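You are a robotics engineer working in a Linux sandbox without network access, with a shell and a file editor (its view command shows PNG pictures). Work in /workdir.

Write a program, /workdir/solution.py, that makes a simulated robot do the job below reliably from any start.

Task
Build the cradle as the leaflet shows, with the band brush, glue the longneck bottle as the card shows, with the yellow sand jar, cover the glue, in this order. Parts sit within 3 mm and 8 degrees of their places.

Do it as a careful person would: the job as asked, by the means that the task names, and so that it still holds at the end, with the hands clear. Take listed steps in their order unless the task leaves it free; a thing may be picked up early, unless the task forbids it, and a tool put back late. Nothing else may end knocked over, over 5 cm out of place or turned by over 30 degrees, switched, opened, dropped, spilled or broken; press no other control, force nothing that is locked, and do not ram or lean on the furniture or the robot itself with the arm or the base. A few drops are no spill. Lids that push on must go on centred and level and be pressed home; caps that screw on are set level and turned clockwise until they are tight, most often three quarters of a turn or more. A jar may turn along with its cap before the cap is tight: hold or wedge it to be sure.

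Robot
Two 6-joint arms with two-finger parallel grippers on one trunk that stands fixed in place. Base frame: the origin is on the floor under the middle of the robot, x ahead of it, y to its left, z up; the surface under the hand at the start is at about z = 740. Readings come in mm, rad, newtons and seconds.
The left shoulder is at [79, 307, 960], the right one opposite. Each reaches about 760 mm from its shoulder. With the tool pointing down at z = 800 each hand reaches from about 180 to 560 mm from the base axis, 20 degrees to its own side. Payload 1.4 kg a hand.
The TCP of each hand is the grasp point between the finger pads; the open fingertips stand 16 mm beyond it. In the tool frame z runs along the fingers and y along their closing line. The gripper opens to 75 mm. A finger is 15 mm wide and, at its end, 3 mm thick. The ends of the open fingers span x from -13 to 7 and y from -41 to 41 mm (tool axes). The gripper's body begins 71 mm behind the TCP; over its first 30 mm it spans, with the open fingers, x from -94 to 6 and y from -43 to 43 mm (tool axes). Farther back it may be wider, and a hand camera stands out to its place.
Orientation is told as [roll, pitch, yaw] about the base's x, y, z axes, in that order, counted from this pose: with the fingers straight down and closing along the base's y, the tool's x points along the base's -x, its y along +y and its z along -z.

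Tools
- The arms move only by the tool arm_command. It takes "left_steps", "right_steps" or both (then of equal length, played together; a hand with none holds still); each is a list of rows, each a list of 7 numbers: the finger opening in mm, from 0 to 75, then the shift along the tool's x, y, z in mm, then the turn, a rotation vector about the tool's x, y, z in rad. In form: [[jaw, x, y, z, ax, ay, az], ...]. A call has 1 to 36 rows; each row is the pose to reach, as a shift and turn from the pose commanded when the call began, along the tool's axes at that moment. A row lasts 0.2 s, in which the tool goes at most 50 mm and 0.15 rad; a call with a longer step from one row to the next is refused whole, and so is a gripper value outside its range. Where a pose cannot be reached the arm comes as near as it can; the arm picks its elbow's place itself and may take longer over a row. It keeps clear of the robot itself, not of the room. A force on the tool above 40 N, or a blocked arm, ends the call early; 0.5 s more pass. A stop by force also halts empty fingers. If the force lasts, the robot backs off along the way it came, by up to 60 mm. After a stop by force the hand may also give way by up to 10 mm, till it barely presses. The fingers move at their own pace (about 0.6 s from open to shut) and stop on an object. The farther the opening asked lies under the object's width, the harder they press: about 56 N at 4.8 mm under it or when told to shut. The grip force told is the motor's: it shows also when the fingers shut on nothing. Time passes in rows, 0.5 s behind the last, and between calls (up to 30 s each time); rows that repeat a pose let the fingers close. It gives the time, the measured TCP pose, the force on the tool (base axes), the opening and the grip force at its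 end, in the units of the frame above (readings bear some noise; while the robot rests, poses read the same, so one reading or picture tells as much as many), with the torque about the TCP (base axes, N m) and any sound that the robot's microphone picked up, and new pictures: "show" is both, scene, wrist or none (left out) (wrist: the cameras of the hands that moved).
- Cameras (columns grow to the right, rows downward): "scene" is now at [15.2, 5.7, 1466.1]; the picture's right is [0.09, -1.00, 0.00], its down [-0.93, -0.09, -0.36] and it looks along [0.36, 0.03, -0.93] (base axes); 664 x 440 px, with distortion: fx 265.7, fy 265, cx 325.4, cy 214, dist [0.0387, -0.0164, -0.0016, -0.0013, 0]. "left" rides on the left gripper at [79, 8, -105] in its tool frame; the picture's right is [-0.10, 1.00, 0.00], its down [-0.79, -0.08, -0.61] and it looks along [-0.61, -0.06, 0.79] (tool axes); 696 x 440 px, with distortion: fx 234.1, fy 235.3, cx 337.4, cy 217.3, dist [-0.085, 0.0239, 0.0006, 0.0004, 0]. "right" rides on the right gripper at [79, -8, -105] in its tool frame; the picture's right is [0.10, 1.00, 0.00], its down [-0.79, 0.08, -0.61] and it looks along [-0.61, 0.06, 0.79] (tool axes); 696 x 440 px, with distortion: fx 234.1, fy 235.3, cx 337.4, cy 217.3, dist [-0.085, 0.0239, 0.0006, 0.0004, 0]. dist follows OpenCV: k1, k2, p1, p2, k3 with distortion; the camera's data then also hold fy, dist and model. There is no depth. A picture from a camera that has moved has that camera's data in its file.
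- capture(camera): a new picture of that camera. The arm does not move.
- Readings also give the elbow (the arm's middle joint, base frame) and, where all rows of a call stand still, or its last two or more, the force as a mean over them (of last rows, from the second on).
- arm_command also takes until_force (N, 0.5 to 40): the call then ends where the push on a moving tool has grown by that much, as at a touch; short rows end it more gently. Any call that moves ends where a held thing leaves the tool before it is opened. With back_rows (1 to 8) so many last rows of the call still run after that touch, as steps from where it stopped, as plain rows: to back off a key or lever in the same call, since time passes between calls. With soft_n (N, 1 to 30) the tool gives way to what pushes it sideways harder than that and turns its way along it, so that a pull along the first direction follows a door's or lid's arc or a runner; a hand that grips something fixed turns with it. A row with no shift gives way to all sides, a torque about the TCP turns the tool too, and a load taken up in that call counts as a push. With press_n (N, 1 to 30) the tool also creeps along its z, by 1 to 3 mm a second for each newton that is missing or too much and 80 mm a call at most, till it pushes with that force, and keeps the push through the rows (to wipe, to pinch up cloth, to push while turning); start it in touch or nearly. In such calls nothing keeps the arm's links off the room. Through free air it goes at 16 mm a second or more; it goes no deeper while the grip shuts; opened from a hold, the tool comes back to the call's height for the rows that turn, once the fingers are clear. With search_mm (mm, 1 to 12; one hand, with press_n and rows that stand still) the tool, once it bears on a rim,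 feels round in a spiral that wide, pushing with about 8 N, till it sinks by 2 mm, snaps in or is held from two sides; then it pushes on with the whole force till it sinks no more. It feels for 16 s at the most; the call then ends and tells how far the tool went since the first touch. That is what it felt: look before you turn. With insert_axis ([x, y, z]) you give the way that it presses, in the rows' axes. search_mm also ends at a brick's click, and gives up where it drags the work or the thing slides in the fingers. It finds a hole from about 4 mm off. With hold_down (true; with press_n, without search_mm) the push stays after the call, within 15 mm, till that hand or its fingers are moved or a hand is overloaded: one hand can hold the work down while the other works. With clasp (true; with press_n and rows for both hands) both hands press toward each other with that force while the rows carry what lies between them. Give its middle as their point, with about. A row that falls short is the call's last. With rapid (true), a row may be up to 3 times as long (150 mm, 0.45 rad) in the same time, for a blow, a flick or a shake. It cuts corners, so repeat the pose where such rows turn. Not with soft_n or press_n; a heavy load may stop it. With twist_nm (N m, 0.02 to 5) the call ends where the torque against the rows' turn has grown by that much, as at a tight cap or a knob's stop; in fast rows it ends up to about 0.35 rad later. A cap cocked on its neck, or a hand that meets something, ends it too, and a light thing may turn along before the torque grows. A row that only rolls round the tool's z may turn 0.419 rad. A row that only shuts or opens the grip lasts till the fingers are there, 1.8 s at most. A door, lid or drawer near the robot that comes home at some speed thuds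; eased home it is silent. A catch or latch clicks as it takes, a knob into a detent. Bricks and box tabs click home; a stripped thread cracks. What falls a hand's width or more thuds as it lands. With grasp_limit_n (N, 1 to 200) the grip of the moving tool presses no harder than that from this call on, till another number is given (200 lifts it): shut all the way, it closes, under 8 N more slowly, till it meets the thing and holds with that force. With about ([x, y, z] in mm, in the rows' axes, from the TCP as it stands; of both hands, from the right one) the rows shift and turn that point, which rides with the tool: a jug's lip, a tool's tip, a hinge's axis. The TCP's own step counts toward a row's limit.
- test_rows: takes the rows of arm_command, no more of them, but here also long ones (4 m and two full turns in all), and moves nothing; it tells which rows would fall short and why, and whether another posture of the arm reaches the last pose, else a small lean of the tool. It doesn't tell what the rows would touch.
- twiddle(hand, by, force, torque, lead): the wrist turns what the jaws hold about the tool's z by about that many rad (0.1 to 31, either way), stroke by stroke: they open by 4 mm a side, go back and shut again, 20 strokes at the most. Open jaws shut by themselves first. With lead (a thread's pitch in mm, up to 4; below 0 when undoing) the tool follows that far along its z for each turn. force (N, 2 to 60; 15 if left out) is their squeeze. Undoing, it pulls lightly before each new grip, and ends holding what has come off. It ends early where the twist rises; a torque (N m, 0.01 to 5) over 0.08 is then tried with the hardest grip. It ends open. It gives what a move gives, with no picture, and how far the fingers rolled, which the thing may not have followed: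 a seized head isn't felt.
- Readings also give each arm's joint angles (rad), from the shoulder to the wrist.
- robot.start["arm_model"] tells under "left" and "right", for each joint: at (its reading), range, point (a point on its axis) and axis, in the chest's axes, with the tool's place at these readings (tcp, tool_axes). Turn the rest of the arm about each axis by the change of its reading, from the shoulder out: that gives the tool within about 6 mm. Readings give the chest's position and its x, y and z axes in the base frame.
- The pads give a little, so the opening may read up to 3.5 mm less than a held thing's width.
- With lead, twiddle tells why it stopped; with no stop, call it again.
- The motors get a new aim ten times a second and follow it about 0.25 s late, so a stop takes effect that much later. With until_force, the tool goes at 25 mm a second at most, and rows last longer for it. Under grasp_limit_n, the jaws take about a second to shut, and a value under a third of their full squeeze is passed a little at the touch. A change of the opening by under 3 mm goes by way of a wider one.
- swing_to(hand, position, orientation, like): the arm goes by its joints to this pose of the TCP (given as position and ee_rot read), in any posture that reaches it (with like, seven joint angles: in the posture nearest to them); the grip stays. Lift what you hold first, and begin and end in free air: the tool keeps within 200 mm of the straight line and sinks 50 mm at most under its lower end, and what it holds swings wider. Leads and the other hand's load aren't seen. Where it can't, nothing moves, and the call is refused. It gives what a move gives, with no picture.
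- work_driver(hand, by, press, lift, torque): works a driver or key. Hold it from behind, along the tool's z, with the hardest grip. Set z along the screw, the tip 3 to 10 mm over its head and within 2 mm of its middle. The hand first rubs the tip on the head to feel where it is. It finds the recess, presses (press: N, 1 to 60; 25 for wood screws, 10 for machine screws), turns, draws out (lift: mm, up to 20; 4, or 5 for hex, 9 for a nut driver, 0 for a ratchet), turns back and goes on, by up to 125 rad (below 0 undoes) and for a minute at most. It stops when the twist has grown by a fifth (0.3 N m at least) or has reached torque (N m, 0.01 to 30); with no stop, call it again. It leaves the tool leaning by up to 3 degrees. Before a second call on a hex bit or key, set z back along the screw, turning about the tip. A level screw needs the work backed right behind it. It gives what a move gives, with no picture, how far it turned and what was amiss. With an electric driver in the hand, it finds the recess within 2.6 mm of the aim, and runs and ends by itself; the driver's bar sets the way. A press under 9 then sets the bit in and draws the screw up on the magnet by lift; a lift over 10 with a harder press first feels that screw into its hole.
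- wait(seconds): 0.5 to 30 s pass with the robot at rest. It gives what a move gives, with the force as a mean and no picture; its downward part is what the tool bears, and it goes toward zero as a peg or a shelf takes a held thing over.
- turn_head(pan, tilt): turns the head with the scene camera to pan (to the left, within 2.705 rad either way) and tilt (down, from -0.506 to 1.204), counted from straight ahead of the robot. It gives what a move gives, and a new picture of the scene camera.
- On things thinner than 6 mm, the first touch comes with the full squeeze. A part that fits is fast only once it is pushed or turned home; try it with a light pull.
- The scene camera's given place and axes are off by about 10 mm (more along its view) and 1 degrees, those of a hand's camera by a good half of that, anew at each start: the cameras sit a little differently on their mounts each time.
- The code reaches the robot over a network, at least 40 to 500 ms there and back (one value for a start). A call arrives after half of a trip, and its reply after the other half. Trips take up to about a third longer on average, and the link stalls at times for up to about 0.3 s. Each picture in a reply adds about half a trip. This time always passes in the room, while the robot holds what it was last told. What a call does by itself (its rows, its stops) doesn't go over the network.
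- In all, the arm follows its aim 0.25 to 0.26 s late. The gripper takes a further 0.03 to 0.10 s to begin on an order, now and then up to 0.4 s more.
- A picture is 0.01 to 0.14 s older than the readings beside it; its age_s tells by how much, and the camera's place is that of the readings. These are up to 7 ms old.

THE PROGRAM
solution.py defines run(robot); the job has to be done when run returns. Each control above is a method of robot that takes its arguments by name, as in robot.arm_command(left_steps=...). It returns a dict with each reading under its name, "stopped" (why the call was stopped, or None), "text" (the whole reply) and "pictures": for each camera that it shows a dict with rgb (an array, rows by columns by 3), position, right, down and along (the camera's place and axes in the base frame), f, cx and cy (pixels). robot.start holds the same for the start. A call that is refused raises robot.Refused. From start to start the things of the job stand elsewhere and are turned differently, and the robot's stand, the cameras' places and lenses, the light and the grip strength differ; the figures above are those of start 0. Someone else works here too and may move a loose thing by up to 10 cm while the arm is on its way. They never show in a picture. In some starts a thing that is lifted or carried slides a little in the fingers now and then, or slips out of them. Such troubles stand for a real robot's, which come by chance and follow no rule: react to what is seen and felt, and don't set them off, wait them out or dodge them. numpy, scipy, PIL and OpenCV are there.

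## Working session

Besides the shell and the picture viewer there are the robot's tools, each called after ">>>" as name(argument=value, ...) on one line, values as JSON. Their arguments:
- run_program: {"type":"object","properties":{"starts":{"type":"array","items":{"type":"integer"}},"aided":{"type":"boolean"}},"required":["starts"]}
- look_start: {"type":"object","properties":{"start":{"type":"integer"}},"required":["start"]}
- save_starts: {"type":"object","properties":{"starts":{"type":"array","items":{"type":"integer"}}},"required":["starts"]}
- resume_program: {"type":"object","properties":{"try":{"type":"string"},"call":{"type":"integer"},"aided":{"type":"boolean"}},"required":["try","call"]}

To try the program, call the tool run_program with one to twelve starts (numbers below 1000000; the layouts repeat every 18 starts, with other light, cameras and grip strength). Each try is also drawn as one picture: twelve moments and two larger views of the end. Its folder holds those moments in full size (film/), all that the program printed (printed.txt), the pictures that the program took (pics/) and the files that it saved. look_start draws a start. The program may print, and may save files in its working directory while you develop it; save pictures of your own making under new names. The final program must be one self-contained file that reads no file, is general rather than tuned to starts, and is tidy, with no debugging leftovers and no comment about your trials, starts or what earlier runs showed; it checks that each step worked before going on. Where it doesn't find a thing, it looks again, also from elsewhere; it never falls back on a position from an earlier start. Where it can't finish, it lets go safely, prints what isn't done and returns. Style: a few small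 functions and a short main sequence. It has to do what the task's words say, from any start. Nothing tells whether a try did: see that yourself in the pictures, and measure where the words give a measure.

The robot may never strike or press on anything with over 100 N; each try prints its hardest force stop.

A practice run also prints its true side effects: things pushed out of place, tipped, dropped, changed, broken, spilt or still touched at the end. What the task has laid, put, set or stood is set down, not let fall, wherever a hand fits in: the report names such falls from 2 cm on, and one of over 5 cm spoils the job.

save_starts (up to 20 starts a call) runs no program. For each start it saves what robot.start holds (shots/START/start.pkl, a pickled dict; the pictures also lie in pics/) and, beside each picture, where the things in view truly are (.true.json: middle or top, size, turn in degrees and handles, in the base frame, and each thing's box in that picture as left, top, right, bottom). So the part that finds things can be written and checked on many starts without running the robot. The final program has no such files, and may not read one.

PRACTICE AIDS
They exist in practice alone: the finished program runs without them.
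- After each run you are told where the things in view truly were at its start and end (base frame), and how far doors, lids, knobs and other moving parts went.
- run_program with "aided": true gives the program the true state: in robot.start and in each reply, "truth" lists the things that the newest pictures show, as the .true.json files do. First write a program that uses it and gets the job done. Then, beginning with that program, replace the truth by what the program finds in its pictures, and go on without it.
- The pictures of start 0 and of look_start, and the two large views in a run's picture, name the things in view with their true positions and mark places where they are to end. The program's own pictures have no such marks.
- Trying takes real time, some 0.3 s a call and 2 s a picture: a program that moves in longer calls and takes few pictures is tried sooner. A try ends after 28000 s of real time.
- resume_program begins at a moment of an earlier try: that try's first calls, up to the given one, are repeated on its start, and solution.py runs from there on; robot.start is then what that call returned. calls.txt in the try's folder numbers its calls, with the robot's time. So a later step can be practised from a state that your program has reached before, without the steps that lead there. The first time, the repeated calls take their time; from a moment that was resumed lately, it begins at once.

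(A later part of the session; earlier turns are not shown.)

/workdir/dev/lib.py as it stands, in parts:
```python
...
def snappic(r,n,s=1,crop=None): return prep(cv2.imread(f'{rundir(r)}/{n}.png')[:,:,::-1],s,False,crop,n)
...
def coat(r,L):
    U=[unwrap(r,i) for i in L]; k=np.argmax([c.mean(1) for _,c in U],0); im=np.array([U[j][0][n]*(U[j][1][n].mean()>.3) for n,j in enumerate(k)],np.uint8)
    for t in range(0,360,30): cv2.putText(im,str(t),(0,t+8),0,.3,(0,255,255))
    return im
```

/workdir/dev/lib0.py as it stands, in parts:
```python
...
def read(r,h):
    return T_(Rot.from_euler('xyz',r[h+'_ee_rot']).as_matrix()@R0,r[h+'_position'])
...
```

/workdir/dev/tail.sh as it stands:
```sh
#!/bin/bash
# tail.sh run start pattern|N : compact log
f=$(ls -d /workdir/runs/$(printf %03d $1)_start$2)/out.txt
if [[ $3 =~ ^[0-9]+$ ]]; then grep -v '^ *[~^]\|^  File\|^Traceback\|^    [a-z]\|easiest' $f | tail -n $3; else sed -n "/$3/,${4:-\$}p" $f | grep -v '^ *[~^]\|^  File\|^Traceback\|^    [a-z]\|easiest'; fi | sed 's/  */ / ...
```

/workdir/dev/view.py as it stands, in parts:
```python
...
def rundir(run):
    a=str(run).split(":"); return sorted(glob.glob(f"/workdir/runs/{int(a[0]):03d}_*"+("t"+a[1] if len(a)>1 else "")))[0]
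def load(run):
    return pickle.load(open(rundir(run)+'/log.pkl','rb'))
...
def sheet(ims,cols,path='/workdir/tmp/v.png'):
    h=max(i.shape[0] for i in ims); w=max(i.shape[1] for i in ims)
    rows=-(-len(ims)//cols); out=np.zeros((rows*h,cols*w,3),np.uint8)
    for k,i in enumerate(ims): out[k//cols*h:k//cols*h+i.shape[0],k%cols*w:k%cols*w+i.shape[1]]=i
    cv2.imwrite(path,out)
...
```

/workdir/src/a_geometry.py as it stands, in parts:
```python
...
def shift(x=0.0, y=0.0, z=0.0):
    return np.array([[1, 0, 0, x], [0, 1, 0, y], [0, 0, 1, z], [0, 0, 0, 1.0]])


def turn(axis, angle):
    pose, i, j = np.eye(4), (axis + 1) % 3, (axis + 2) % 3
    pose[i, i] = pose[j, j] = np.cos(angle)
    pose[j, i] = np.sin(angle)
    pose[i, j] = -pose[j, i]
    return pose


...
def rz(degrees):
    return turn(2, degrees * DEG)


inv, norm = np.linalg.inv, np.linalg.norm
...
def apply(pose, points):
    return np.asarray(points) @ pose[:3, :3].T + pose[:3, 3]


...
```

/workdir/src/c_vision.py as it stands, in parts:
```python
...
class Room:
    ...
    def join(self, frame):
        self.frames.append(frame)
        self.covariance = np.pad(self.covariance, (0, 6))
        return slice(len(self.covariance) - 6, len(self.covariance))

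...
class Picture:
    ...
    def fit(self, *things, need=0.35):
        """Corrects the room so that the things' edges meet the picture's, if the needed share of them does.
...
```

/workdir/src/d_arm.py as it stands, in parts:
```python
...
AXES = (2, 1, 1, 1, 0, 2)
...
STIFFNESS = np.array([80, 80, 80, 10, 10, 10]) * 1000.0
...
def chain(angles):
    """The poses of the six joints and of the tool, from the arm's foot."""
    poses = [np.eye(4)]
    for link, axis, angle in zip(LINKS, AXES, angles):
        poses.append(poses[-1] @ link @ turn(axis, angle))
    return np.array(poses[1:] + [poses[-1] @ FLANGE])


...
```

```bash
cd /workdir; ls runs | tail -2; dev/tail.sh 28 23 400 | grep -v '^ fit\|follow' | head -150
```

```text
027_start23
028_start23
 bristles 177.66666666666666 130.08333333333334
 crank [-4.64 0.27 -1.11 60.72 -1.31 -0.23] [array([-20.2, -0.3, 0 ]), array([116.5, 5.9, 10 ])]
 crank [-4.57 0.35 -1.13 60.46 -1.2 -0.09] [array([-20.2, -0.3, 0 ]), array([116.5, 5.9, 10 ])]
 stroke 0 [4.8 3.8 2 ] [-2.9 -2.3 0 ]
 stroke 0 [2.1 1.2 1.9] [-4.1 -3 0 ]
 stroke 1 [-2.5 -4.7 1.5] [1.5 2.8 0 ]
 stroke 1 [-1 -3.5 1.1] [2.1 5 0 ]
 stroke 0 [-0.2 -0.6 1.6] [-4 -2.6 0 ]
 stroke 1 [-2.3 -3.7 0.8] [3.4 7.2 0 ]
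 stroke 1 [0.6 -1.7 0.5] [3.1 8.2 0 ]
 slid 0.18481266448909758 [78.44 -0.11 35.54]
 bristles 178.41666666666666 126.33333333333333
 crank [-0.52 0.21 -0.38 8.66 -0.01 0.23] [array([-15.8, 0.2, 0 ]), array([121.5, 12.7, 1 ])]
 stroke 0 [1.8 1.8 1.6] [-5 -3.7 0 ]
 stroke 1 [0.6 7.1 -0.6] [2.7 5.2 0 ]
 stroke 0 [1.4 4.2 1.3] [-5.9 -6.2 0 ]
 stroke 1 [-0.6 7.1 -0.1] [3.1 2.2 0 ]
 bristles 168 119.08333333333333
 slid 0.5787392822477979 [78.63 -0.03 34.89]
 bristles 195.83333333333334 143.58333333333334
 crank [0.61 0.29 -0.48 -44.02 0 0.23] [array([-14.4, 0 , 0 ]), array([122.9, 8.8, -9 ])]
 stroke 0 [-0.9 -4.7 1 ] [-5.4 -3.4 0 ]
 stroke 1 [-1.1 -6.1 -0.1] [3.7 5.2 0 ]
 stroke 0 [-0.1 -2 1.4] [-5.3 -2.2 0 ]
 stroke 1 [-2.5 -3.1 1.1] [5.2 7.1 0 ]
 stroke 1 [4.1 -0.6 1.1] [2.8 7.4 0 ]
 slid 0.7927019671645514 [78.73 0.02 34.52]
 bristles 156.75 109.75
 crank [1.05 -0.19 -0.21 -91.91 0.04 0.08] [array([-13.9, -0.9, 0 ]), array([123.1, -0.7, -12 ])]
 stroke 0 [1.6 1 2.1] [-6.3 -2.8 0 ]
 stroke 1 [0.2 6.6 1 ] [2.6 4.4 0 ]
 stroke 0 [0.8 5.2 1.8] [-6.8 -5.8 0 ]
 stroke 1 [0.2 11.4 -2.7] [2.5 1.4 0 ]
 bristles 178.83333333333334 128.75
 slid 3.7017656169969073 [80.16 0.18 30.26]
 bristles 180.66666666666666 130.83333333333334
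 crank [1.96 0.09 -0.32 -136.33 -0.06 0.17] [array([-13 , -0.3, 0 ]), array([124.5, -8.2, -9 ])]
 stroke 0 [0.1 -3.1 2.3] [-6.8 -3.9 0 ]
 stroke 1 [-3.8 -7.5 0.5] [4.8 4.4 0 ]
 stroke 1 [2.4 -5.6 0.6] [3.3 7.4 0 ]
 stroke 0 [-2 -3.3 1.8] [-5.6 -2 0 ]
 stroke 1 [-3.8 -2.9 1.3] [5.6 9.1 0 ]
 stroke 1 [4.7 1.2 2.5] [2.8 8.4 0 ]
 slid 4.017435958789983 [80.34 0.07 29.78]
 bristles 159.08333333333334 110.41666666666667
 crank [2.32 0.38 0.13 173.66 -0.11 -0.07] [array([-13 , -0.3, 0 ]), array([124.5, -11.8, 1 ])]
 crank [2.24 0.53 0.04 174.33 -0.11 -0.12] [array([-13 , -0.3, 0 ]), array([124.5, -11.8, 1 ])]
 stroke 0 [-1.5 4.3 1.5] [-4.7 -4.6 0 ]
 stroke 1 [-1.1 12 -2.5] [3.5 5.4 0 ]
 stroke 0 [-1.5 11.9 -1.9] [-3.8 -7.6 0 ]
 stroke 1 [-4.7 15.2 -8.2] [6.2 2.4 0 ]
 stroke 1 [0.8 14.4 -8.5] [5.8 -0.6 0 ]
 bristles 162.83333333333334 114.75
 slid 2.8138863506986143 [80.33 0.3 29.95]
 bristles 191.08333333333334 135.91666666666666
 crank [1.84 0.61 -0.36 122.63 0.14 0.17] [array([-13 , -0.3, 0 ]), array([124.3, -6 , 9 ])]
 stroke 0 [2.5 -5.2 1.5] [-5.3 -4.6 0 ]
 stroke 0 [-2.6 -7.2 1.3] [-3.7 -1.6 0 ]
 stroke 1 [-0.6 -10.7 -3.3] [6.1 2.4 0 ]
 stroke 0 [-1.1 -3.9 0.8] [-3.1 0.7 0 ]
 stroke 1 [-0.7 -8.4 -2.1] [6.5 5.4 0 ]
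 slid 3.0889997966657154 [80.48 0.13 29.45]
 bristles 167.66666666666666 116.91666666666667
 crank [2.2 0.48 -0.31 73.31 -0.04 0.07] [array([-13 , -0.3, 0 ]), array([124.3, 4.7, 11 ])]
 stroke 0 [1 4.1 1.1] [-3.7 -1.7 0 ]
 stroke 1 [6.5 3 1.5] [3.5 3.7 0 ]
 stroke 0 [1.4 1.6 1.5] [-4.5 -2.6 0 ]
 stroke 1 [2.4 0.4 1.1] [2.1 3.4 0 ]
 bristles 149.91666666666666 103.25
glued [48 35 22 9 -4 -17 -30 -43 -57 -70 -83 -95 -105 -117 -130 -143 -149 -162 -175 173 162 149 136 123 110 97 84 71 61 47 35 22.]
CHECKPOINT glued call 168 t 1078.8
 costs {(-0.5): (8.906308187895885), (-0.74): (3.9899117239885697), (-0.64): (3.0293383332980555)}
 way (90, 300)
 crank [2.35 0.54 -0.53 17.79 0.14 0.3 ] [array([-12.2, 0.3, 0 ]), array([124.3, 11.9, 3 ])]
 sand 110 0 [-38.38 0.63 41.97 153.86 40.58 58.49]
 sand 112 0 [-38.34 0.78 42 153.87 40.41 58.34]
 sand 114 0.04516129032258064 [-38.27 0.88 41.97 153.86 40.25 58.28]
 sand 116 0.27522935779816515 [-38.23 0.95 41.94 153.82 40.22 58.22]
 crank [2.4 0.31 -0.1 -38.32 0.09 0.24] [array([-13 , -0.3, 0 ]), array([124.5, 9.6, -8 ])]
 sand 118 0.5483443708609271 [-38.2 1 41.9 153.79 40.16 58.18]
 crank [1.44 -0.39 -0.28 -88.01 -0.01 -0.06] [array([-13 , -0.3, 0 ]), array([124 , -0.3, -12.1])]
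 sand 120 0.6114819759679573 [-38.19 1.03 41.91 153.77 40.16 58.14]
 crank [1.73 -0.19 -0.32 -135.74 0.24 0.3 ] [array([-13 , -0.3, 0 ]), array([123.7, -8.9, -9 ])]
 sand 122 0.6335078534031413 [-38.16 1.06 41.88 153.74 40.17 58.1 ]
 crank [1.99 0.35 -0.3 177.99 -0.11 -0.06] [array([-13 , -0.3, 0 ]), array([123.7, -12.5, -1 ])]
 sand 124 0.6811397557666214 [-38.13 1.09 41.88 153.7 40.19 58.06]
 crank [1.69 -0.36 -0.11 132.86 -0.32 -0.07] [array([-13 , -0.3, 0 ]), array([123.7, -8.9, 9 ])]
 sand 126 0.675531914893617 [-38.13 1.11 41.91 153.69 40.19 58.02]
 crank [2.53 -0.13 -0.32 84.45 -0.04 -0.06] [array([-13 , -0.3, 0 ]), array([124.3, 1.1, 11 ])]
 sand 128 0.6803713527851459 [-38.14 1.14 41.92 153.67 40.15 58.01]
 crank [1.01 0.02 -0.49 35.41 0.09 0.1 ] [array([-14.4, 0 , 0 ]), array([123.1, 10 , 6 ])]
 sand 130 0.7009472259810555 [-38.14 1.16 41.94 153.66 40.11 57.99]
 crank [1.72 0.27 -0.27 -25.4 0.12 0.29] [array([-13 , -0.3, 0 ]), array([123.4, 11.4, -6 ])]
CHECKPOINT poured call 296 t 1405.8
eye [40.42 68.14 159.2 ]
 crank [1.4 0.01 -0.19 -74.31 0.02 0.27] [array([-13 , -0.3, 0 ]), array([124 , 3.3, -12 ])]
 crank [2.08 -0.37 -0.12 -122.72 0.22 0.08] [array([-13 , -0.3, 0 ]), array([124 , -7.5, -11 ])]
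 crank [1.44 0.42 -0.42 -168.07 0.04 0.22] [array([-13 , -0.3, 0 ]), array([123.1, -11.7, -3 ])]
 crank [1.92 0.36 -0.3 146.11 -0.19 -0.05] [array([-13 , -0.3, 0 ]), array([124.2, -9.7, 6 ])]
 crank [1.91 -0.54 -0.16 97.26 -0.21 -0.06] [array([-13 , -0.3, 0 ]), array([124.3, -2.5, 12 ])]
 crank [2.04 0.24 -0.5 41.97 0.12 0.18] [array([-13 , -0.3, 0 ]), array([124.5, 9.7, 7 ])]
END calls 349 t 1510.6 cpu 31
```

```bash
cd /workdir; grep stroke runs/025_start23/out.txt | sed 's/  */ /g' | paste - - | head -24; python3 - <<'E'
exec(open('/workdir/dev/lib.py').read())
np.set_printoptions(precision=0)
L=load('28:23')
B=shift(383,24,756)@rz(56)
for x in L:
    if x.get('hand')=='right' and any(c in('zigzag','stroke') for c in x['caller']) and x['n']<125:
        tip=apply(inv(B)@x['tool'],(78.5,0,35))
        print(x['n'],x['caller'][-1][:4],len(x['aims']),'tip',tip,'motors-wanted',1000*(x['motors']-x['wanted']),'aim-motors',1000*(x['aims'][-1]-x['motors']),'moved',1000*(x['motors']-x['before']),''.join('-0+'[int(s)+1] for s in x['sense']))
import re
ids=[int(m) for m in re.findall(r'fit(\d+) \[\d+ t=\d+\] bottle',open(rundir('28:23')+'/out.txt').read())]
print(ids)
sheet([snappic('28:23',f'V{i}',1.6,(250,230,450,400)) for i in range(7)]+[cv2.resize(coat('28:23',ids[-7:]),(320,272))],4)
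E
```

```text
 stroke 1 [2.5 1.8 2.4] [1.7 1.2 1.8] [-1.4 -4.3 0.5]	 stroke -1 [ 2.3 -0.9 1.9] [ 2.7 -1. 1.9] [6.3 1.5 2.3]
 stroke 1 [ 3.5 -1.3 2.8] [ 2.9 -1. 2.1] [-2. -4.2 1. ]	 stroke -1 [ 1.7 -1.8 2.9] [ 2.1 -1.8 2.7] [5.3 1.3 2.3]
 stroke 1 [2.1 0.3 2.2] [2. 0.3 1.7] [-2.2 -3.7 0.5]	 stroke -1 [ 2.4 -0.1 2.1] [2.9 0.2 1.5] [5.8 2.3 1.9]
 stroke 1 [3. 1.3 1.8] [3. 1.1 1.8] [-2.1 -4.3 0.4]	 stroke -1 [ 1.9 -0.3 1.5] [ 1.9 -0.3 1.5] [4.2 2.1 1.3]
 stroke 1 [ 2.6 -0.3 2. ] [2.7 0.2 2. ] [-1.9 -3.8 0.8]	 stroke -1 [ 2.8 -1.2 2.7] [ 2.8 -1.1 2.7] [4.8 2. 1.8]
 stroke 1 [2.9 0.2 2.4] [3.1 0.2 2. ] [-2.5 -3.1 2.1]	 stroke -1 [ 1.2 -0.2 2. ] [ 1.6 -0.3 1.3] [4.3 2.2 1.3]
 stroke 1 [2.5 0.1 1.6] [3.1 0.1 1.8] [-4.3 -3.5 1.8]	 stroke -1 [ 2.1 -0.2 2.3] [ 3.5 -1.1 2. ] [8.3 1.8 1.6]
 stroke 1 [ 4.1 -0.3 2.9] [ 3.6 -0.3 2.3] [-4.1 -3.5 1.5]	 stroke -1 [ 2.9 -1. 2.8] [ 2.2 -0.9 2.1] [6.3 1.6 2.1]
 stroke 1 [ 2.5 -1.1 2.8] [ 2.5 -0.8 2.2] [-4.7 -4.8 1. ]	 stroke -1 [ 2.2 -1.4 3.2] [ 1.8 -0.4 1.9] [6.3 2.6 2.1]
 stroke 1 [ 2.5 -0.9 1.7] [ 2.5 -0.8 1.3] [-4.4 -4.3 1. ]	 stroke -1 [ 1.8 -0.7 1.7] [ 2.1 -0.2 1.5] [5.7 1.9 1. ]
 stroke 1 [1.9 0.4 2. ] [1.9 0.7 0.8] [-4.8 -4.4 1.1]	 stroke -1 [ 2.9 -1.2 3. ] [ 2.2 -1.1 2.3] [6.8 2. 2.6]
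 stroke 1 [3.6 0.2 2.5] [2.2 0.3 1.6] [-5.1 -3.7 1.3]	 stroke -1 [ 3.2 -0.6 1.7] [ 3.1 -1. 1.8] [5.6 1.6 2.1]
 stroke 1 [ 2.5 -1.1 1.8] [ 2.7 -1.1 2. ] [-4.9 -1.6 1.3]	 stroke -1 [ 3. -1.4 2. ] [ 2.2 -1.4 1.5] [6.8 0.8 1.7]
 stroke 1 [ 3.4 -1. 3.1] [ 1.9 -0.8 1.7] [-5.1 -4.3 0.4]	 stroke -1 [ 2.2 -1.3 2.2] [ 2.2 -1. 2.1] [6.3 1.4 1.7]
 stroke 1 [ 2.4 -0.9 1.4] [ 1.7 -0.7 1.1] [-4.1 -1. 1.6]	 stroke -1 [ 2.5 -0.2 1.9] [ 2.7 -0.2 2. ] [5.7 2.4 1.9]
 stroke 1 [ 2.6 -1.7 1.8] [ 2. -1.4 1.1] [-4.4 -2.1 1.2]	 stroke -1 [ 2.9 -1.1 2.2] [ 2.4 -1.1 1.7] [6.8 1. 1.9]
 stroke 1 [ 2.5 -2. 1.9] [ 3.2 -2. 2.2] [-1.8 -2.2 1.6]	 stroke -1 [ 3.7 -0.7 3.3] [ 4. -1.5 2.8] [7.5 2.1 2.7]
 stroke 1 [ 3.1 -0.5 2.4] [ 3.3 -0.5 1.7] [-3.9 -5.2 1.3]	 stroke -1 [ 3.1 -2.4 2.4] [ 2.4 -2.4 1.7] [7.2 0.4 2.7]
 stroke 1 [ 2.6 -1.3 1.8] [ 2.6 -1.3 1.8] [-3.8 -2.1 1.4]	 stroke -1 [ 2.4 -1.2 3.2] [ 1.7 -0.6 0.9] [7.1 1.9 0.9]
 stroke 1 [ 1.9 -0.9 1.7] [ 1.9 -0.9 1.7] [-3.9 -2.8 1.8]	 stroke -1 [ 1.7 -1.5 2.8] [ 1.8 -0.5 2. ] [5.9 2. 2.1]
 stroke 1 [ 2.9 -0.5 2. ] [ 2.9 -0.5 2. ] [-4.1 -6.4 1.3]	 stroke -1 [ 2.3 -1.1 2.5] [ 2.3 -2.1 2. ] [6.4 0.4 2.5]
 stroke 1 [ 3.3 -0.4 2.3] [ 2.3 -0.4 0.7] [-4. -4.7 1.2]	 stroke -1 [ 2.9 -1.4 1.8] [ 2.7 -1.7 1.5] [5.9 2.2 1.5]
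23 foll 6 tip [46. -3. 72.] motors-wanted [ 1. -1. -6.  1. -1. -2.] aim-motors [  5.  26.  19. -19. -13. -13.] moved [  4.  57.  -9. -38.  -9. -14.] +++---
24 stro 8 tip [30.  0. 73.] motors-wanted [  4.   2.  -6. -11.  11.   2.] aim-motors [-10. -26.  27.  10.   8.  18.] moved [-11. -70. 101. -44.  19.   9.] --+-++
25 stro 5 tip [27. -2. 73.] motors-wanted [ 6.  3. -6. -7.  8.  2.] aim-motors [-11. -27.  27.  41. -17.  17.] moved [-5. -5.  7.  2. -1.  4.] --++-+
26 stro 9 tip [47. -8. 71.] motors-wanted [ -4.   1.  -7.   8. -11.   5.] aim-motors [ 10.  34. -10.  27.   1. -19.] moved [  12.   96. -140.   61.  -27.   -6.] ++-+--
27 stro 5 tip [49. -7. 70.] motors-wanted [-9.  1. -7. 10. -4. 11.] aim-motors [ 15.  33.  -9.  24.  23. -25.] moved [  2.   9. -15.  11.   4.  -1.] ++-++-
28 stro 10 tip [27. -4. 73.] motors-wanted [ 4.  4. -9. -6.  4. -0.] aim-motors [-10. -28.  29.   5.  14.  19.] moved [ -17. -103.  153.  -74.   23.    7.] --+-++
29 stro 10 tip [49. -7. 70.] motors-wanted [ -9.   0.  -5.  10. -14.  12.] aim-motors [ 14.  34. -12.  24.   5. -27.] moved [  22.  108. -160.   79.  -39.   -9.] ++-+--
30 stro 5 tip [52. -5. 70.] motors-wanted [-11.   1.  -3.   4. -12.  14.] aim-motors [ 17.  34. -14.  -5.  31. -29.] moved [ 4.  7. -9. -2.  0. -2.] ++--+-
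31 foll 3 tip [47. -2. 79.] motors-wanted [  2.   2. -14.   6.   2.   1.] aim-motors [ -8. -36.  28. -25.  13.  -1.] moved [-16. -49.  38.  -3.  28.   2.] --+-+0
37 foll 4 tip [50. -4. 71.] motors-wanted [ 0.  3. -9.  4. -5. -4.] aim-motors [  6.  22.  24. -24.  -9. -10.] moved [ 12.  30. -14. -13. -14.  -9.] +++---
38 stro 9 tip [30. -1. 73.] motors-wanted [  6.   0.   2. -16.   5.  -4.] aim-motors [-12. -25.  21.  13.  13.  23.] moved [-15. -91. 136. -64.  21.  12.] --+-++
39 stro 10 tip [53.  4. 68.] motors-wanted [-0.  3. -5. 11. -4.  1.] aim-motors [  6.  31. -12.  23.  -5. -14.] moved [  33.  112. -166.   91.  -33.  -22.] ++-+--
40 stro 11 tip [30.  1. 72.] motors-wanted [10.  3. -6. -8. 15. -4.] aim-motors [-16. -28.  29.   5.   4.  23.] moved [ -33. -112.  166.  -88.   45.   24.] --+-++
41 stro 10 tip [53.  4. 69.] motors-wanted [ 1. -2.  0.  9. 11.  8.] aim-motors [  4.  37. -17.  25. -19. -21.] moved [  28.  107. -159.   81.  -26.  -10.] ++-+--
42 foll 4 tip [51. -2. 79.] motors-wanted [  4.   3. -10.   0.  -4.   0.] aim-motors [-10. -38.  26. -21.  -9.  19.] moved [-20. -30.  14.  -4.  -5.   5.] --+--+
56 foll 5 tip [51. -5. 71.] motors-wanted [-0. -0. -3. -4. -3.  2.] aim-motors [  7.  24.  20. -17. -10. -14.] moved [  6.  52. -52.  -6.  -9.  -3.] +++---
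57 stro 10 tip [29. -8. 72.] motors-wanted [  1.   3.  -1. -16.   6.   1.] aim-motors [ -7. -28.  25.  14.  12.  19.] moved [-28. -89. 134. -61.  28.  16.] --+-++
58 stro 11 tip [52. -9. 69.] motors-wanted [ -6.   1.  -1.   7. -16.  16.] aim-motors [ 13.  32. -15.  27.   8. -28.] moved [  28.  116. -174.   91.  -43.   -7.] ++-+--
59 stro 11 tip [29. -5. 72.] motors-wanted [  3.   4.  -6. -12.   3.  -0.] aim-motors [ -9. -29.  29.   9.  15.   0.] moved [ -20. -114.  169.  -84.   36.    1.] --+-+0
60 stro 11 tip [52. -6. 70.] motors-wanted [ -6.  -4.   2.   8. -18.  15.] aim-motors [ 13.  37. -18.  26.  10. -27.] moved [  27.  110. -167.   88.  -42.   -7.] ++-+--
61 stro 5 tip [58. -4. 70.] motors-wanted [ -7.   4.  -6.   4. -13.  15.] aim-motors [ 13.  29. -10.  -7.  32. -28.] moved [  5.  16. -23.   1.   4.  -3.] ++--+-
62 foll 3 tip [52. -3. 78.] motors-wanted [ 2.  2. -7.  0. -0. -1.] aim-motors [ -8. -37.  24. -21.  14.   1.] moved [-19. -47.  40.  -5.  26.   0.] --+-+0
70 foll 4 tip [52. -5. 70.] motors-wanted [-1.  1. -6.  2. -2.  1.] aim-motors [  7.  22.  23. -23. -10. -13.] moved [ 10.  16.  11. -23. -11.  -2.] +++---
71 stro 9 tip [31. -3. 72.] motors-wanted [  4.   1.   0. -18.   8.   3.] aim-motors [-10. -26.  24.  15.  10.  17.] moved [-16. -93. 138. -66.  21.  12.] --+-++
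72 stro 10 tip [54.  3. 69.] motors-wanted [ 1. -2. -2.  8. -3.  7.] aim-motors [  5.  35. -15.  26.  -4. -19.] moved [  34.  108. -163.   89.  -33.  -17.] ++-+--
73 stro 11 tip [31.  2. 72.] motors-wanted [  9.   1.  -3. -13.  17.  -5.] aim-motors [-15. -26.  27.  10.   1.  24.] moved [ -32. -113.  171.  -91.   45.   14.] --+-++
74 stro 11 tip [54.  8. 65.] motors-wanted [ 6.  1.  2. 11. 16. -5.] aim-motors [  1.  32. -18.  24. -24.  -8.] moved [  30.  117. -167.   89.  -20.  -19.] ++-+--
75 foll 4 tip [53. -2. 78.] motors-wanted [ 4.  1. -8. -1.  1.  7.] aim-motors [-10. -37.  25. -20. -13.  12.] moved [-23. -32.  10.  -5.  -7.  21.] --+--+
91 foll 7 tip [57. -9. 70.] motors-wanted [-1.  1. -3. -7. -8.  5.] aim-motors [  7.  21.  19. -15.  -6.  13.] moved [  19.   33.   27. -131.  -53.   16.] +++--+
92 stro 10 tip [ 34. -10.  71.] motors-wanted [  3.   0.  -1. -17.   7.   2.] aim-motors [ -9. -25.  24.  16.  11.  15.] moved [-24. -93. 134. -58.  33.  12.] --+-++
93 stro 10 tip [ 54. -14.  68.] motors-wanted [ -7.  -1.  -1.  11. -22.  14.] aim-motors [ 13.  32. -15.  24.  14. -26.] moved [  22.  109. -161.   89.  -49.   -7.] ++-+--
94 stro 6 tip [ 60. -12.  68.] motors-wanted [-11.   4.  -7.   5. -14.  17.] aim-motors [ 17.  27.  -9.  -6.  33. -29.] moved [  4.  15. -21.   0.   4.  -2.] ++--+-
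95 stro 12 tip [ 31. -10.  71.] motors-wanted [ 0.  2. -5. -8.  3.  3.] aim-motors [ -6. -26.  29.   7.  16.  -3.] moved [ -25. -125.  182.  -80.   38.    4.] --+-+0
96 stro 11 tip [ 54. -10.  68.] motors-wanted [ -8.  -3.  -0.  10. -25.  19.] aim-motors [ 14.  34. -15.  25.  17. -31.] moved [  34.  110. -164.   86.  -55.   -7.] ++-+--
97 stro 6 tip [63. -5. 70.] motors-wanted [ -6.   1.  -8.   5. -16.  11.] aim-motors [ 13.  30.  -8.  -6.  35. -23.] moved [  5.  15. -25.   1.   8. -11.] ++--+-
98 foll 3 tip [57. -6. 77.] motors-wanted [ 3. -1. -4. -2. -3.  4.] aim-motors [ -9. -33.  21. -19.  17.  13.] moved [-21. -45.  39.  -8.  30.   9.] --+-++
117 foll 8 tip [52. -1. 70.] motors-wanted [ 5. -1.  0. -7.  2. -1.] aim-motors [-11.  23.  17. -15.  14. -11.] moved [  -1.  115. -132.  101.   17.   -9.] -++-+-
118 stro 10 tip [29.  0. 71.] motors-wanted [  6.   2.  -2. -12.  16.  -1.] aim-motors [-12. -26.  26.  13.   1.  18.] moved [-14. -86. 122. -45.  26.  11.] --+-++
119 stro 10 tip [54.  8. 65.] motors-wanted [ 3.  1.  0. 13.  8.  3.] aim-motors [  3.  30. -16.  24. -19. -14.] moved [  42.  112. -157.   77.  -38.  -21.] ++-+--
120 stro 11 tip [30.  8. 68.] motors-wanted [ 14.   7.  -9.  11.  38. -16.] aim-motors [-20. -31.  33. -11. -22.  34.] moved [-41. -96. 136. -51.  65.   9.] --+-++
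121 stro 10 tip [51. 11. 60.] motors-wanted [ 7.  6.  6. 21. 24. -7.] aim-motors [ -0.  25. -21.  15. -35.  -5.] moved [  37.  106. -138.   61.  -44.  -14.] ++-+--
122 stro 7 tip [57. 10. 60.] motors-wanted [ 13.   7.   8.  14.  20. -11.] aim-motors [-19.  25. -24. -13. -30.  28.] moved [ -7.  16. -21.  -2.   0.   1.] -+---+
123 foll 4 tip [50. -4. 76.] motors-wanted [ 1.  0. -5.  4. -2.  0.] aim-motors [ -7. -35.  22. -24. -10.  17.] moved [-23. -63.  42. -10. -14.  18.] --+--+
[94, 148, 151, 156, 159, 162, 165, 168]
```

View /workdir/tmp/v.png

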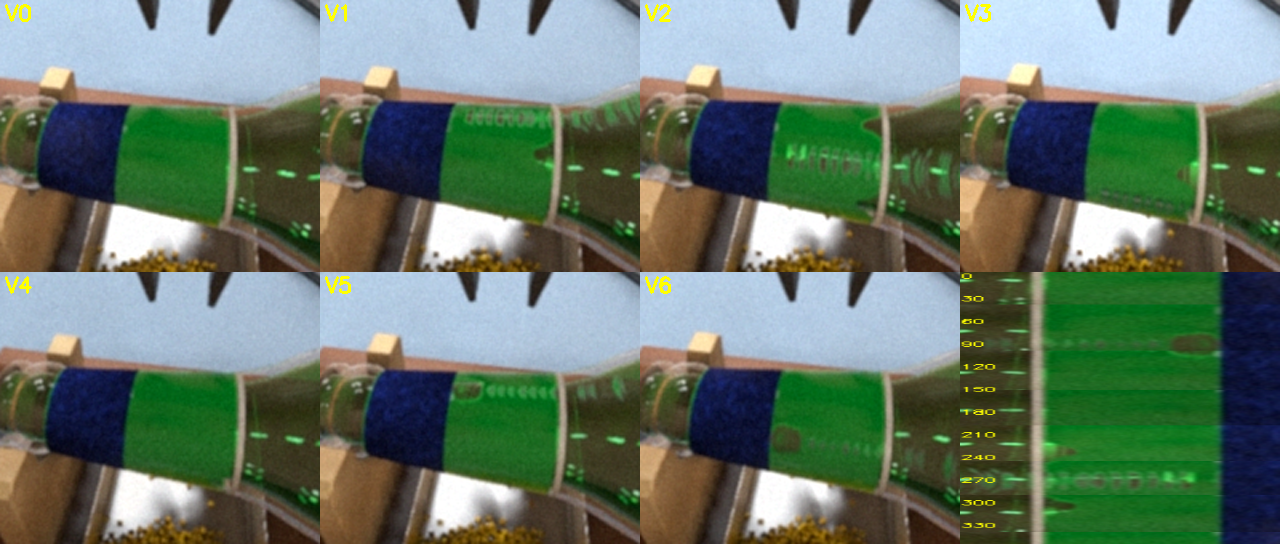

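```bash
cd /workdir && python3 - <<'E'
exec(open('/workdir/dev/lib.py').read())
np.set_printoptions(precision=2)
L=load('28:23')
B=shift(383,24,756)@rz(56); foot=shift(60,-300,900)@turn(1,-.018)
for x in L:
    if x.get('hand')=='right' and x['caller'][-1]=='stroke' and len(x['aims'])>7:
        P=foot@chain(x['motors']); ax=P[range(6),:3,AXES]; tip=apply(P[-1],(78.5,0,35))
        J=np.cross(ax,tip-P[:6,:3,3])@B[:3,:3]   # 6x3
        A=J/STIFFNESS[:,None]; r=x['motors']-x['wanted']
        F=np.linalg.lstsq(A,r,rcond=None)[0]
        t=apply(inv(B)@x['tool'],(78.5,0,35))
        if x['n']<100: print(x['n'],t.round(1),'F',F,'res',(1000*(r-A@F)).round())
print('compliance mm/N\n',J.T@A)
E
grep -n 'brush' runs/028_start23/out.txt | sed 's/  */ /g' | cut -c1-120 | sed -n 14,34p
```

```text
24 [29.6  0.3 73. ] F [0.38 0.31 0.07] res [ 1.  3. -4. -1.  3.  7.]
26 [47.3 -8.1 70.6] F [-0.45 -0.33  0.46] res [-1.  3. -7.  1. -1. -2.]
28 [26.8 -4.  72.7] F [ 0.24  0.13 -0.  ] res [ 3.  5. -8.  0.  1.  3.]
29 [49.1 -6.9 70. ] F [-0.58 -0.63  0.43] res [-4.  2. -5.  0.  2.  2.]
38 [29.9 -1.2 72.6] F [ 0.69  0.07 -0.29] res [ 5. -1.  3. -1. -0.  2.]
39 [53.1  4.3 68.5] F [-0.39 -0.02  0.07] res [ 0.  3. -6.  1. -1. -3.]
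40 [29.9  1.3 72.3] F [0.32 0.64 0.03] res [ 6.  4. -5. -0.  1.  5.]
41 [52.7  4.3 68.8] F [-0.63  0.54  0.72] res [-1.  1.  0. -2.  5.  8.]
57 [28.9 -8.  71.6] F [ 0.8  -0.08 -0.58] res [ 1.  1. -0. -1.  3.  6.]
58 [52.2 -9.3 68.5] F [-0.45 -0.8   0.21] res [-1.  1. -2. -1.  3.  5.]
59 [29.3 -5.3 71.9] F [ 0.61 -0.11 -0.42] res [ 3.  3. -5. -0.  1.  3.]
60 [51.7 -6.3 69.5] F [-0.67 -0.72  0.68] res [-1. -1.  2. -1.  2.  3.]
71 [31.4 -2.5 72.4] F [ 0.67  0.07 -0.19] res [ 3.  1.  2. -2.  3.  9.]
72 [54.3  3.2 69.3] F [-0.61  0.04  0.71] res [ 2.  1. -1. -0.  1.  3.]
73 [31.   1.6 72.1] F [0.5  0.69 0.04] res [ 5.  2. -1. -1.  1.  6.]
74 [54.4  7.8 65.5] F [-0.33  0.85  0.01] res [ 1.  0. -0. -0.  0.  1.]
92 [33.6 -9.6 71.4] F [ 0.62  0.03 -0.09] res [ 2.  1.  2. -2.  3.  7.]
93 [ 54.  -14.1  67.5] F [-0.76 -0.82  0.55] res [-0.  1. -2.  0.  0.  1.]
95 [31.4 -9.9 70.9] F [ 0.32 -0.06 -0.06] res [ 0.  3. -4. -0.  2.  5.]
96 [54.4 -9.6 68.3] F [-0.87 -0.97  0.8 ] res [-1.  0. -0. -1.  2.  3.]
compliance mm/N
 [[ 8.73  0.63  6.6 ]
 [ 0.63  8.67 -1.04]
 [ 6.6  -1.04  7.49]]
17: easiest see the brush 4.21
24: fit17 [16 t=747] brush 1 0.74 moved [ 0.4 -0. 0.2 -0. 0.7 -0.1] truth [-3.8 1.9 -2. ]
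25: fit18 [16 t=747] brush 1 0.78 moved [-0.3 0.2 -0.1 0. -1.3 -0. ] truth [-3.7 1.9 -1.6]
49: fit24 [32 t=782] brush 1 0.70 moved [-0.1 0. -0. -0. 0.1 -0. ] truth [-2.8 2.2 -2.4]
50: fit25 [32 t=782] brush 1 0.75 moved [ 0.4 0. -1.2 0. 3.1 -0.1] truth [-3.9 1.8 -2.5]
51: fit26 [32 t=782] brush 1 0.75 moved [ 0.4 0. -1.3 0. 3.2 -0.1] truth [-4. 1.8 -2.5]
69: easiest dip the brush 1.06
73: fit34 [45 t=811] brush 1 0.71 moved [ 0. 0. 0.2 -0. 0.1 0. ] truth [-2.9 3.1 -2.1]
74: fit35 [45 t=811] brush 1 0.73 moved [ 0.3 0. -0.1 0. 3.3 0.1] truth [-3.2 3.5 -2.2]
75: fit36 [45 t=811] brush 1 0.73 moved [ 0.3 0. -0. 0. 3.2 0.1] truth [-3.1 3.4 -2.3]
77: fit38 [50 t=826] brush 1 0.70 moved [ 0.1 0. 0. -0. 0.1 -0. ] truth [-3.4 1.8 -1.8]
78: fit39 [50 t=826] brush 1 0.72 moved [ 0.3 0. -1.9 -0. 3.5 -0.1] truth [-5.3 1.3 -1.5]
79: fit40 [50 t=826] brush 1 0.73 moved [ 0.3 -0. -1.9 -0. 3.5 -0.1] truth [-5.2 1.3 -1.5]
97: fit44 [63 t=854] brush 1 0.76 moved [ 0.1 0. 0.1 -0. 0.2 -0. ] truth [-2.8 0.9 -2. ]
115: easiest dip the brush 1.06
119: fit52 [78 t=885] brush 1 0.72 moved [-0. 0. 0.1 0. 0.2 0. ] truth [-3.8 2.3 -1.4]
120: fit53 [78 t=885] brush 1 0.76 moved [ 0.2 -0. -1.1 0. 3.3 0.1] truth [-4.4 3.4 -1. ]
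121: fit54 [78 t=885] brush 1 0.75 moved [ 0.3 0. -0.5 0. 3. 0.1] truth [-4.2 3. -1.3]
123: fit56 [83 t=899] brush 1 0.72 moved [ 0.1 -0. -0. -0. 0.2 -0. ] truth [-2.5 1.5 -2.1]
124: fit57 [83 t=899] brush 1 0.78 moved [ 0.1 -0. -2.6 -0. 4.2 -0.1] truth [-4.9 0.8 -1.6]
125: fit58 [83 t=899] brush 1 0.77 moved [ 0.2 -0. -2.6 -0. 4.2 -0.1] truth [-4.9 0.8 -1.6]
```

```bash
cd /workdir && grep -n 'brush\|slid' runs/028_start23/out.txt | sed 's/  */ /g' | cut -c1-120 | sed -n 38,64p; python3 - <<'E'
exec(open('/workdir/dev/lib.py').read())
im=[snappic('28:23',f'V{i}',4,(360,270,440,390)) for i in range(7)]
im=[((i/255.)**.7*255).astype(np.uint8) for i in im]
sheet(im,4)
E
```

```text
126: slid 3.7017656169969073 [80.16 0.18 30.26]
147: fit64 [99 t=932] brush 1 0.78 moved [-0. 0. -0.8 0. 0.8 0.1] truth [-5.8 1.1 -2.1]
148: slid 4.017435958789983 [80.34 0.07 29.78]
149: easiest bring the brush 1.0
150: easiest see the brush 3.71
157: fit71 [106 t=945] brush 1 0.86 moved [-0. 0. -0.5 0. 0.7 0. ] truth [-5.7 -1.5 -1.5]
158: fit72 [106 t=945] brush 1 0.33 FAIL moved [-0. 0. 0. -0. 0. -0.] truth [-5.7 -1.5 -1.5]
159: fit73 [106 t=945] brush 1 0.86 moved [ 0.3 0. -1. 0. 2.6 0. ] truth [-6.1 -1.9 -1.7]
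160: fit74 [106 t=945] brush 1 0.77 moved [-0.9 0. 4.3 -0.2 -7.6 -0.2] truth [-2.6 0.7 -2.1]
183: easiest dip the brush 1.06
187: fit82 [126 t=989] brush 1 0.70 moved [-0.1 0. 0.1 -0. 0.1 0. ] truth [-3.3 2.2 -2.2]
188: fit83 [126 t=989] brush 1 0.71 moved [ 0.1 -0. -0.7 0. 2.9 0.1] truth [-3.7 3. -1.9]
189: fit84 [126 t=989] brush 1 0.70 moved [ 0.1 -0. -0.8 0. 3. 0.1] truth [-3.8 3.1 -1.9]
191: fit86 [131 t=1005] brush 1 0.75 moved [ 0.1 0. 0. -0.1 0.2 -0.1] truth [-2.7 2.1 -3.3]
192: fit87 [131 t=1005] brush 1 0.84 moved [ 0.1 0.1 -3.3 -0.1 4.4 -0.1] truth [-5.2 0.2 -2.4]
193: slid 2.8138863506986143 [80.33 0.3 29.95]
210: fit91 [145 t=1033] brush 1 0.85 moved [ 0. 0. -0.8 0.1 0.9 0.1] truth [-5.4 -0.7 -1.9]
211: slid 3.0889997966657154 [80.48 0.13 29.45]
229: easiest put the brush back 1.85
231: fit95 [162 t=1069] brush 1 0.69 moved [ 0. -0. 0.1 0.1 0.1 0.1] truth [-2.8 6.1 1.8]
232: fit96 [162 t=1069] brush 1 0.73 moved [-0.5 -0.1 -0.9 -0. -0.1 0.2] truth [-2.7 5.6 2.8]
233: fit97 [162 t=1069] brush 1 0.72 moved [-0.5 -0.1 -1. -0. -0.1 0.2] truth [-2.7 5.6 3. ]
```

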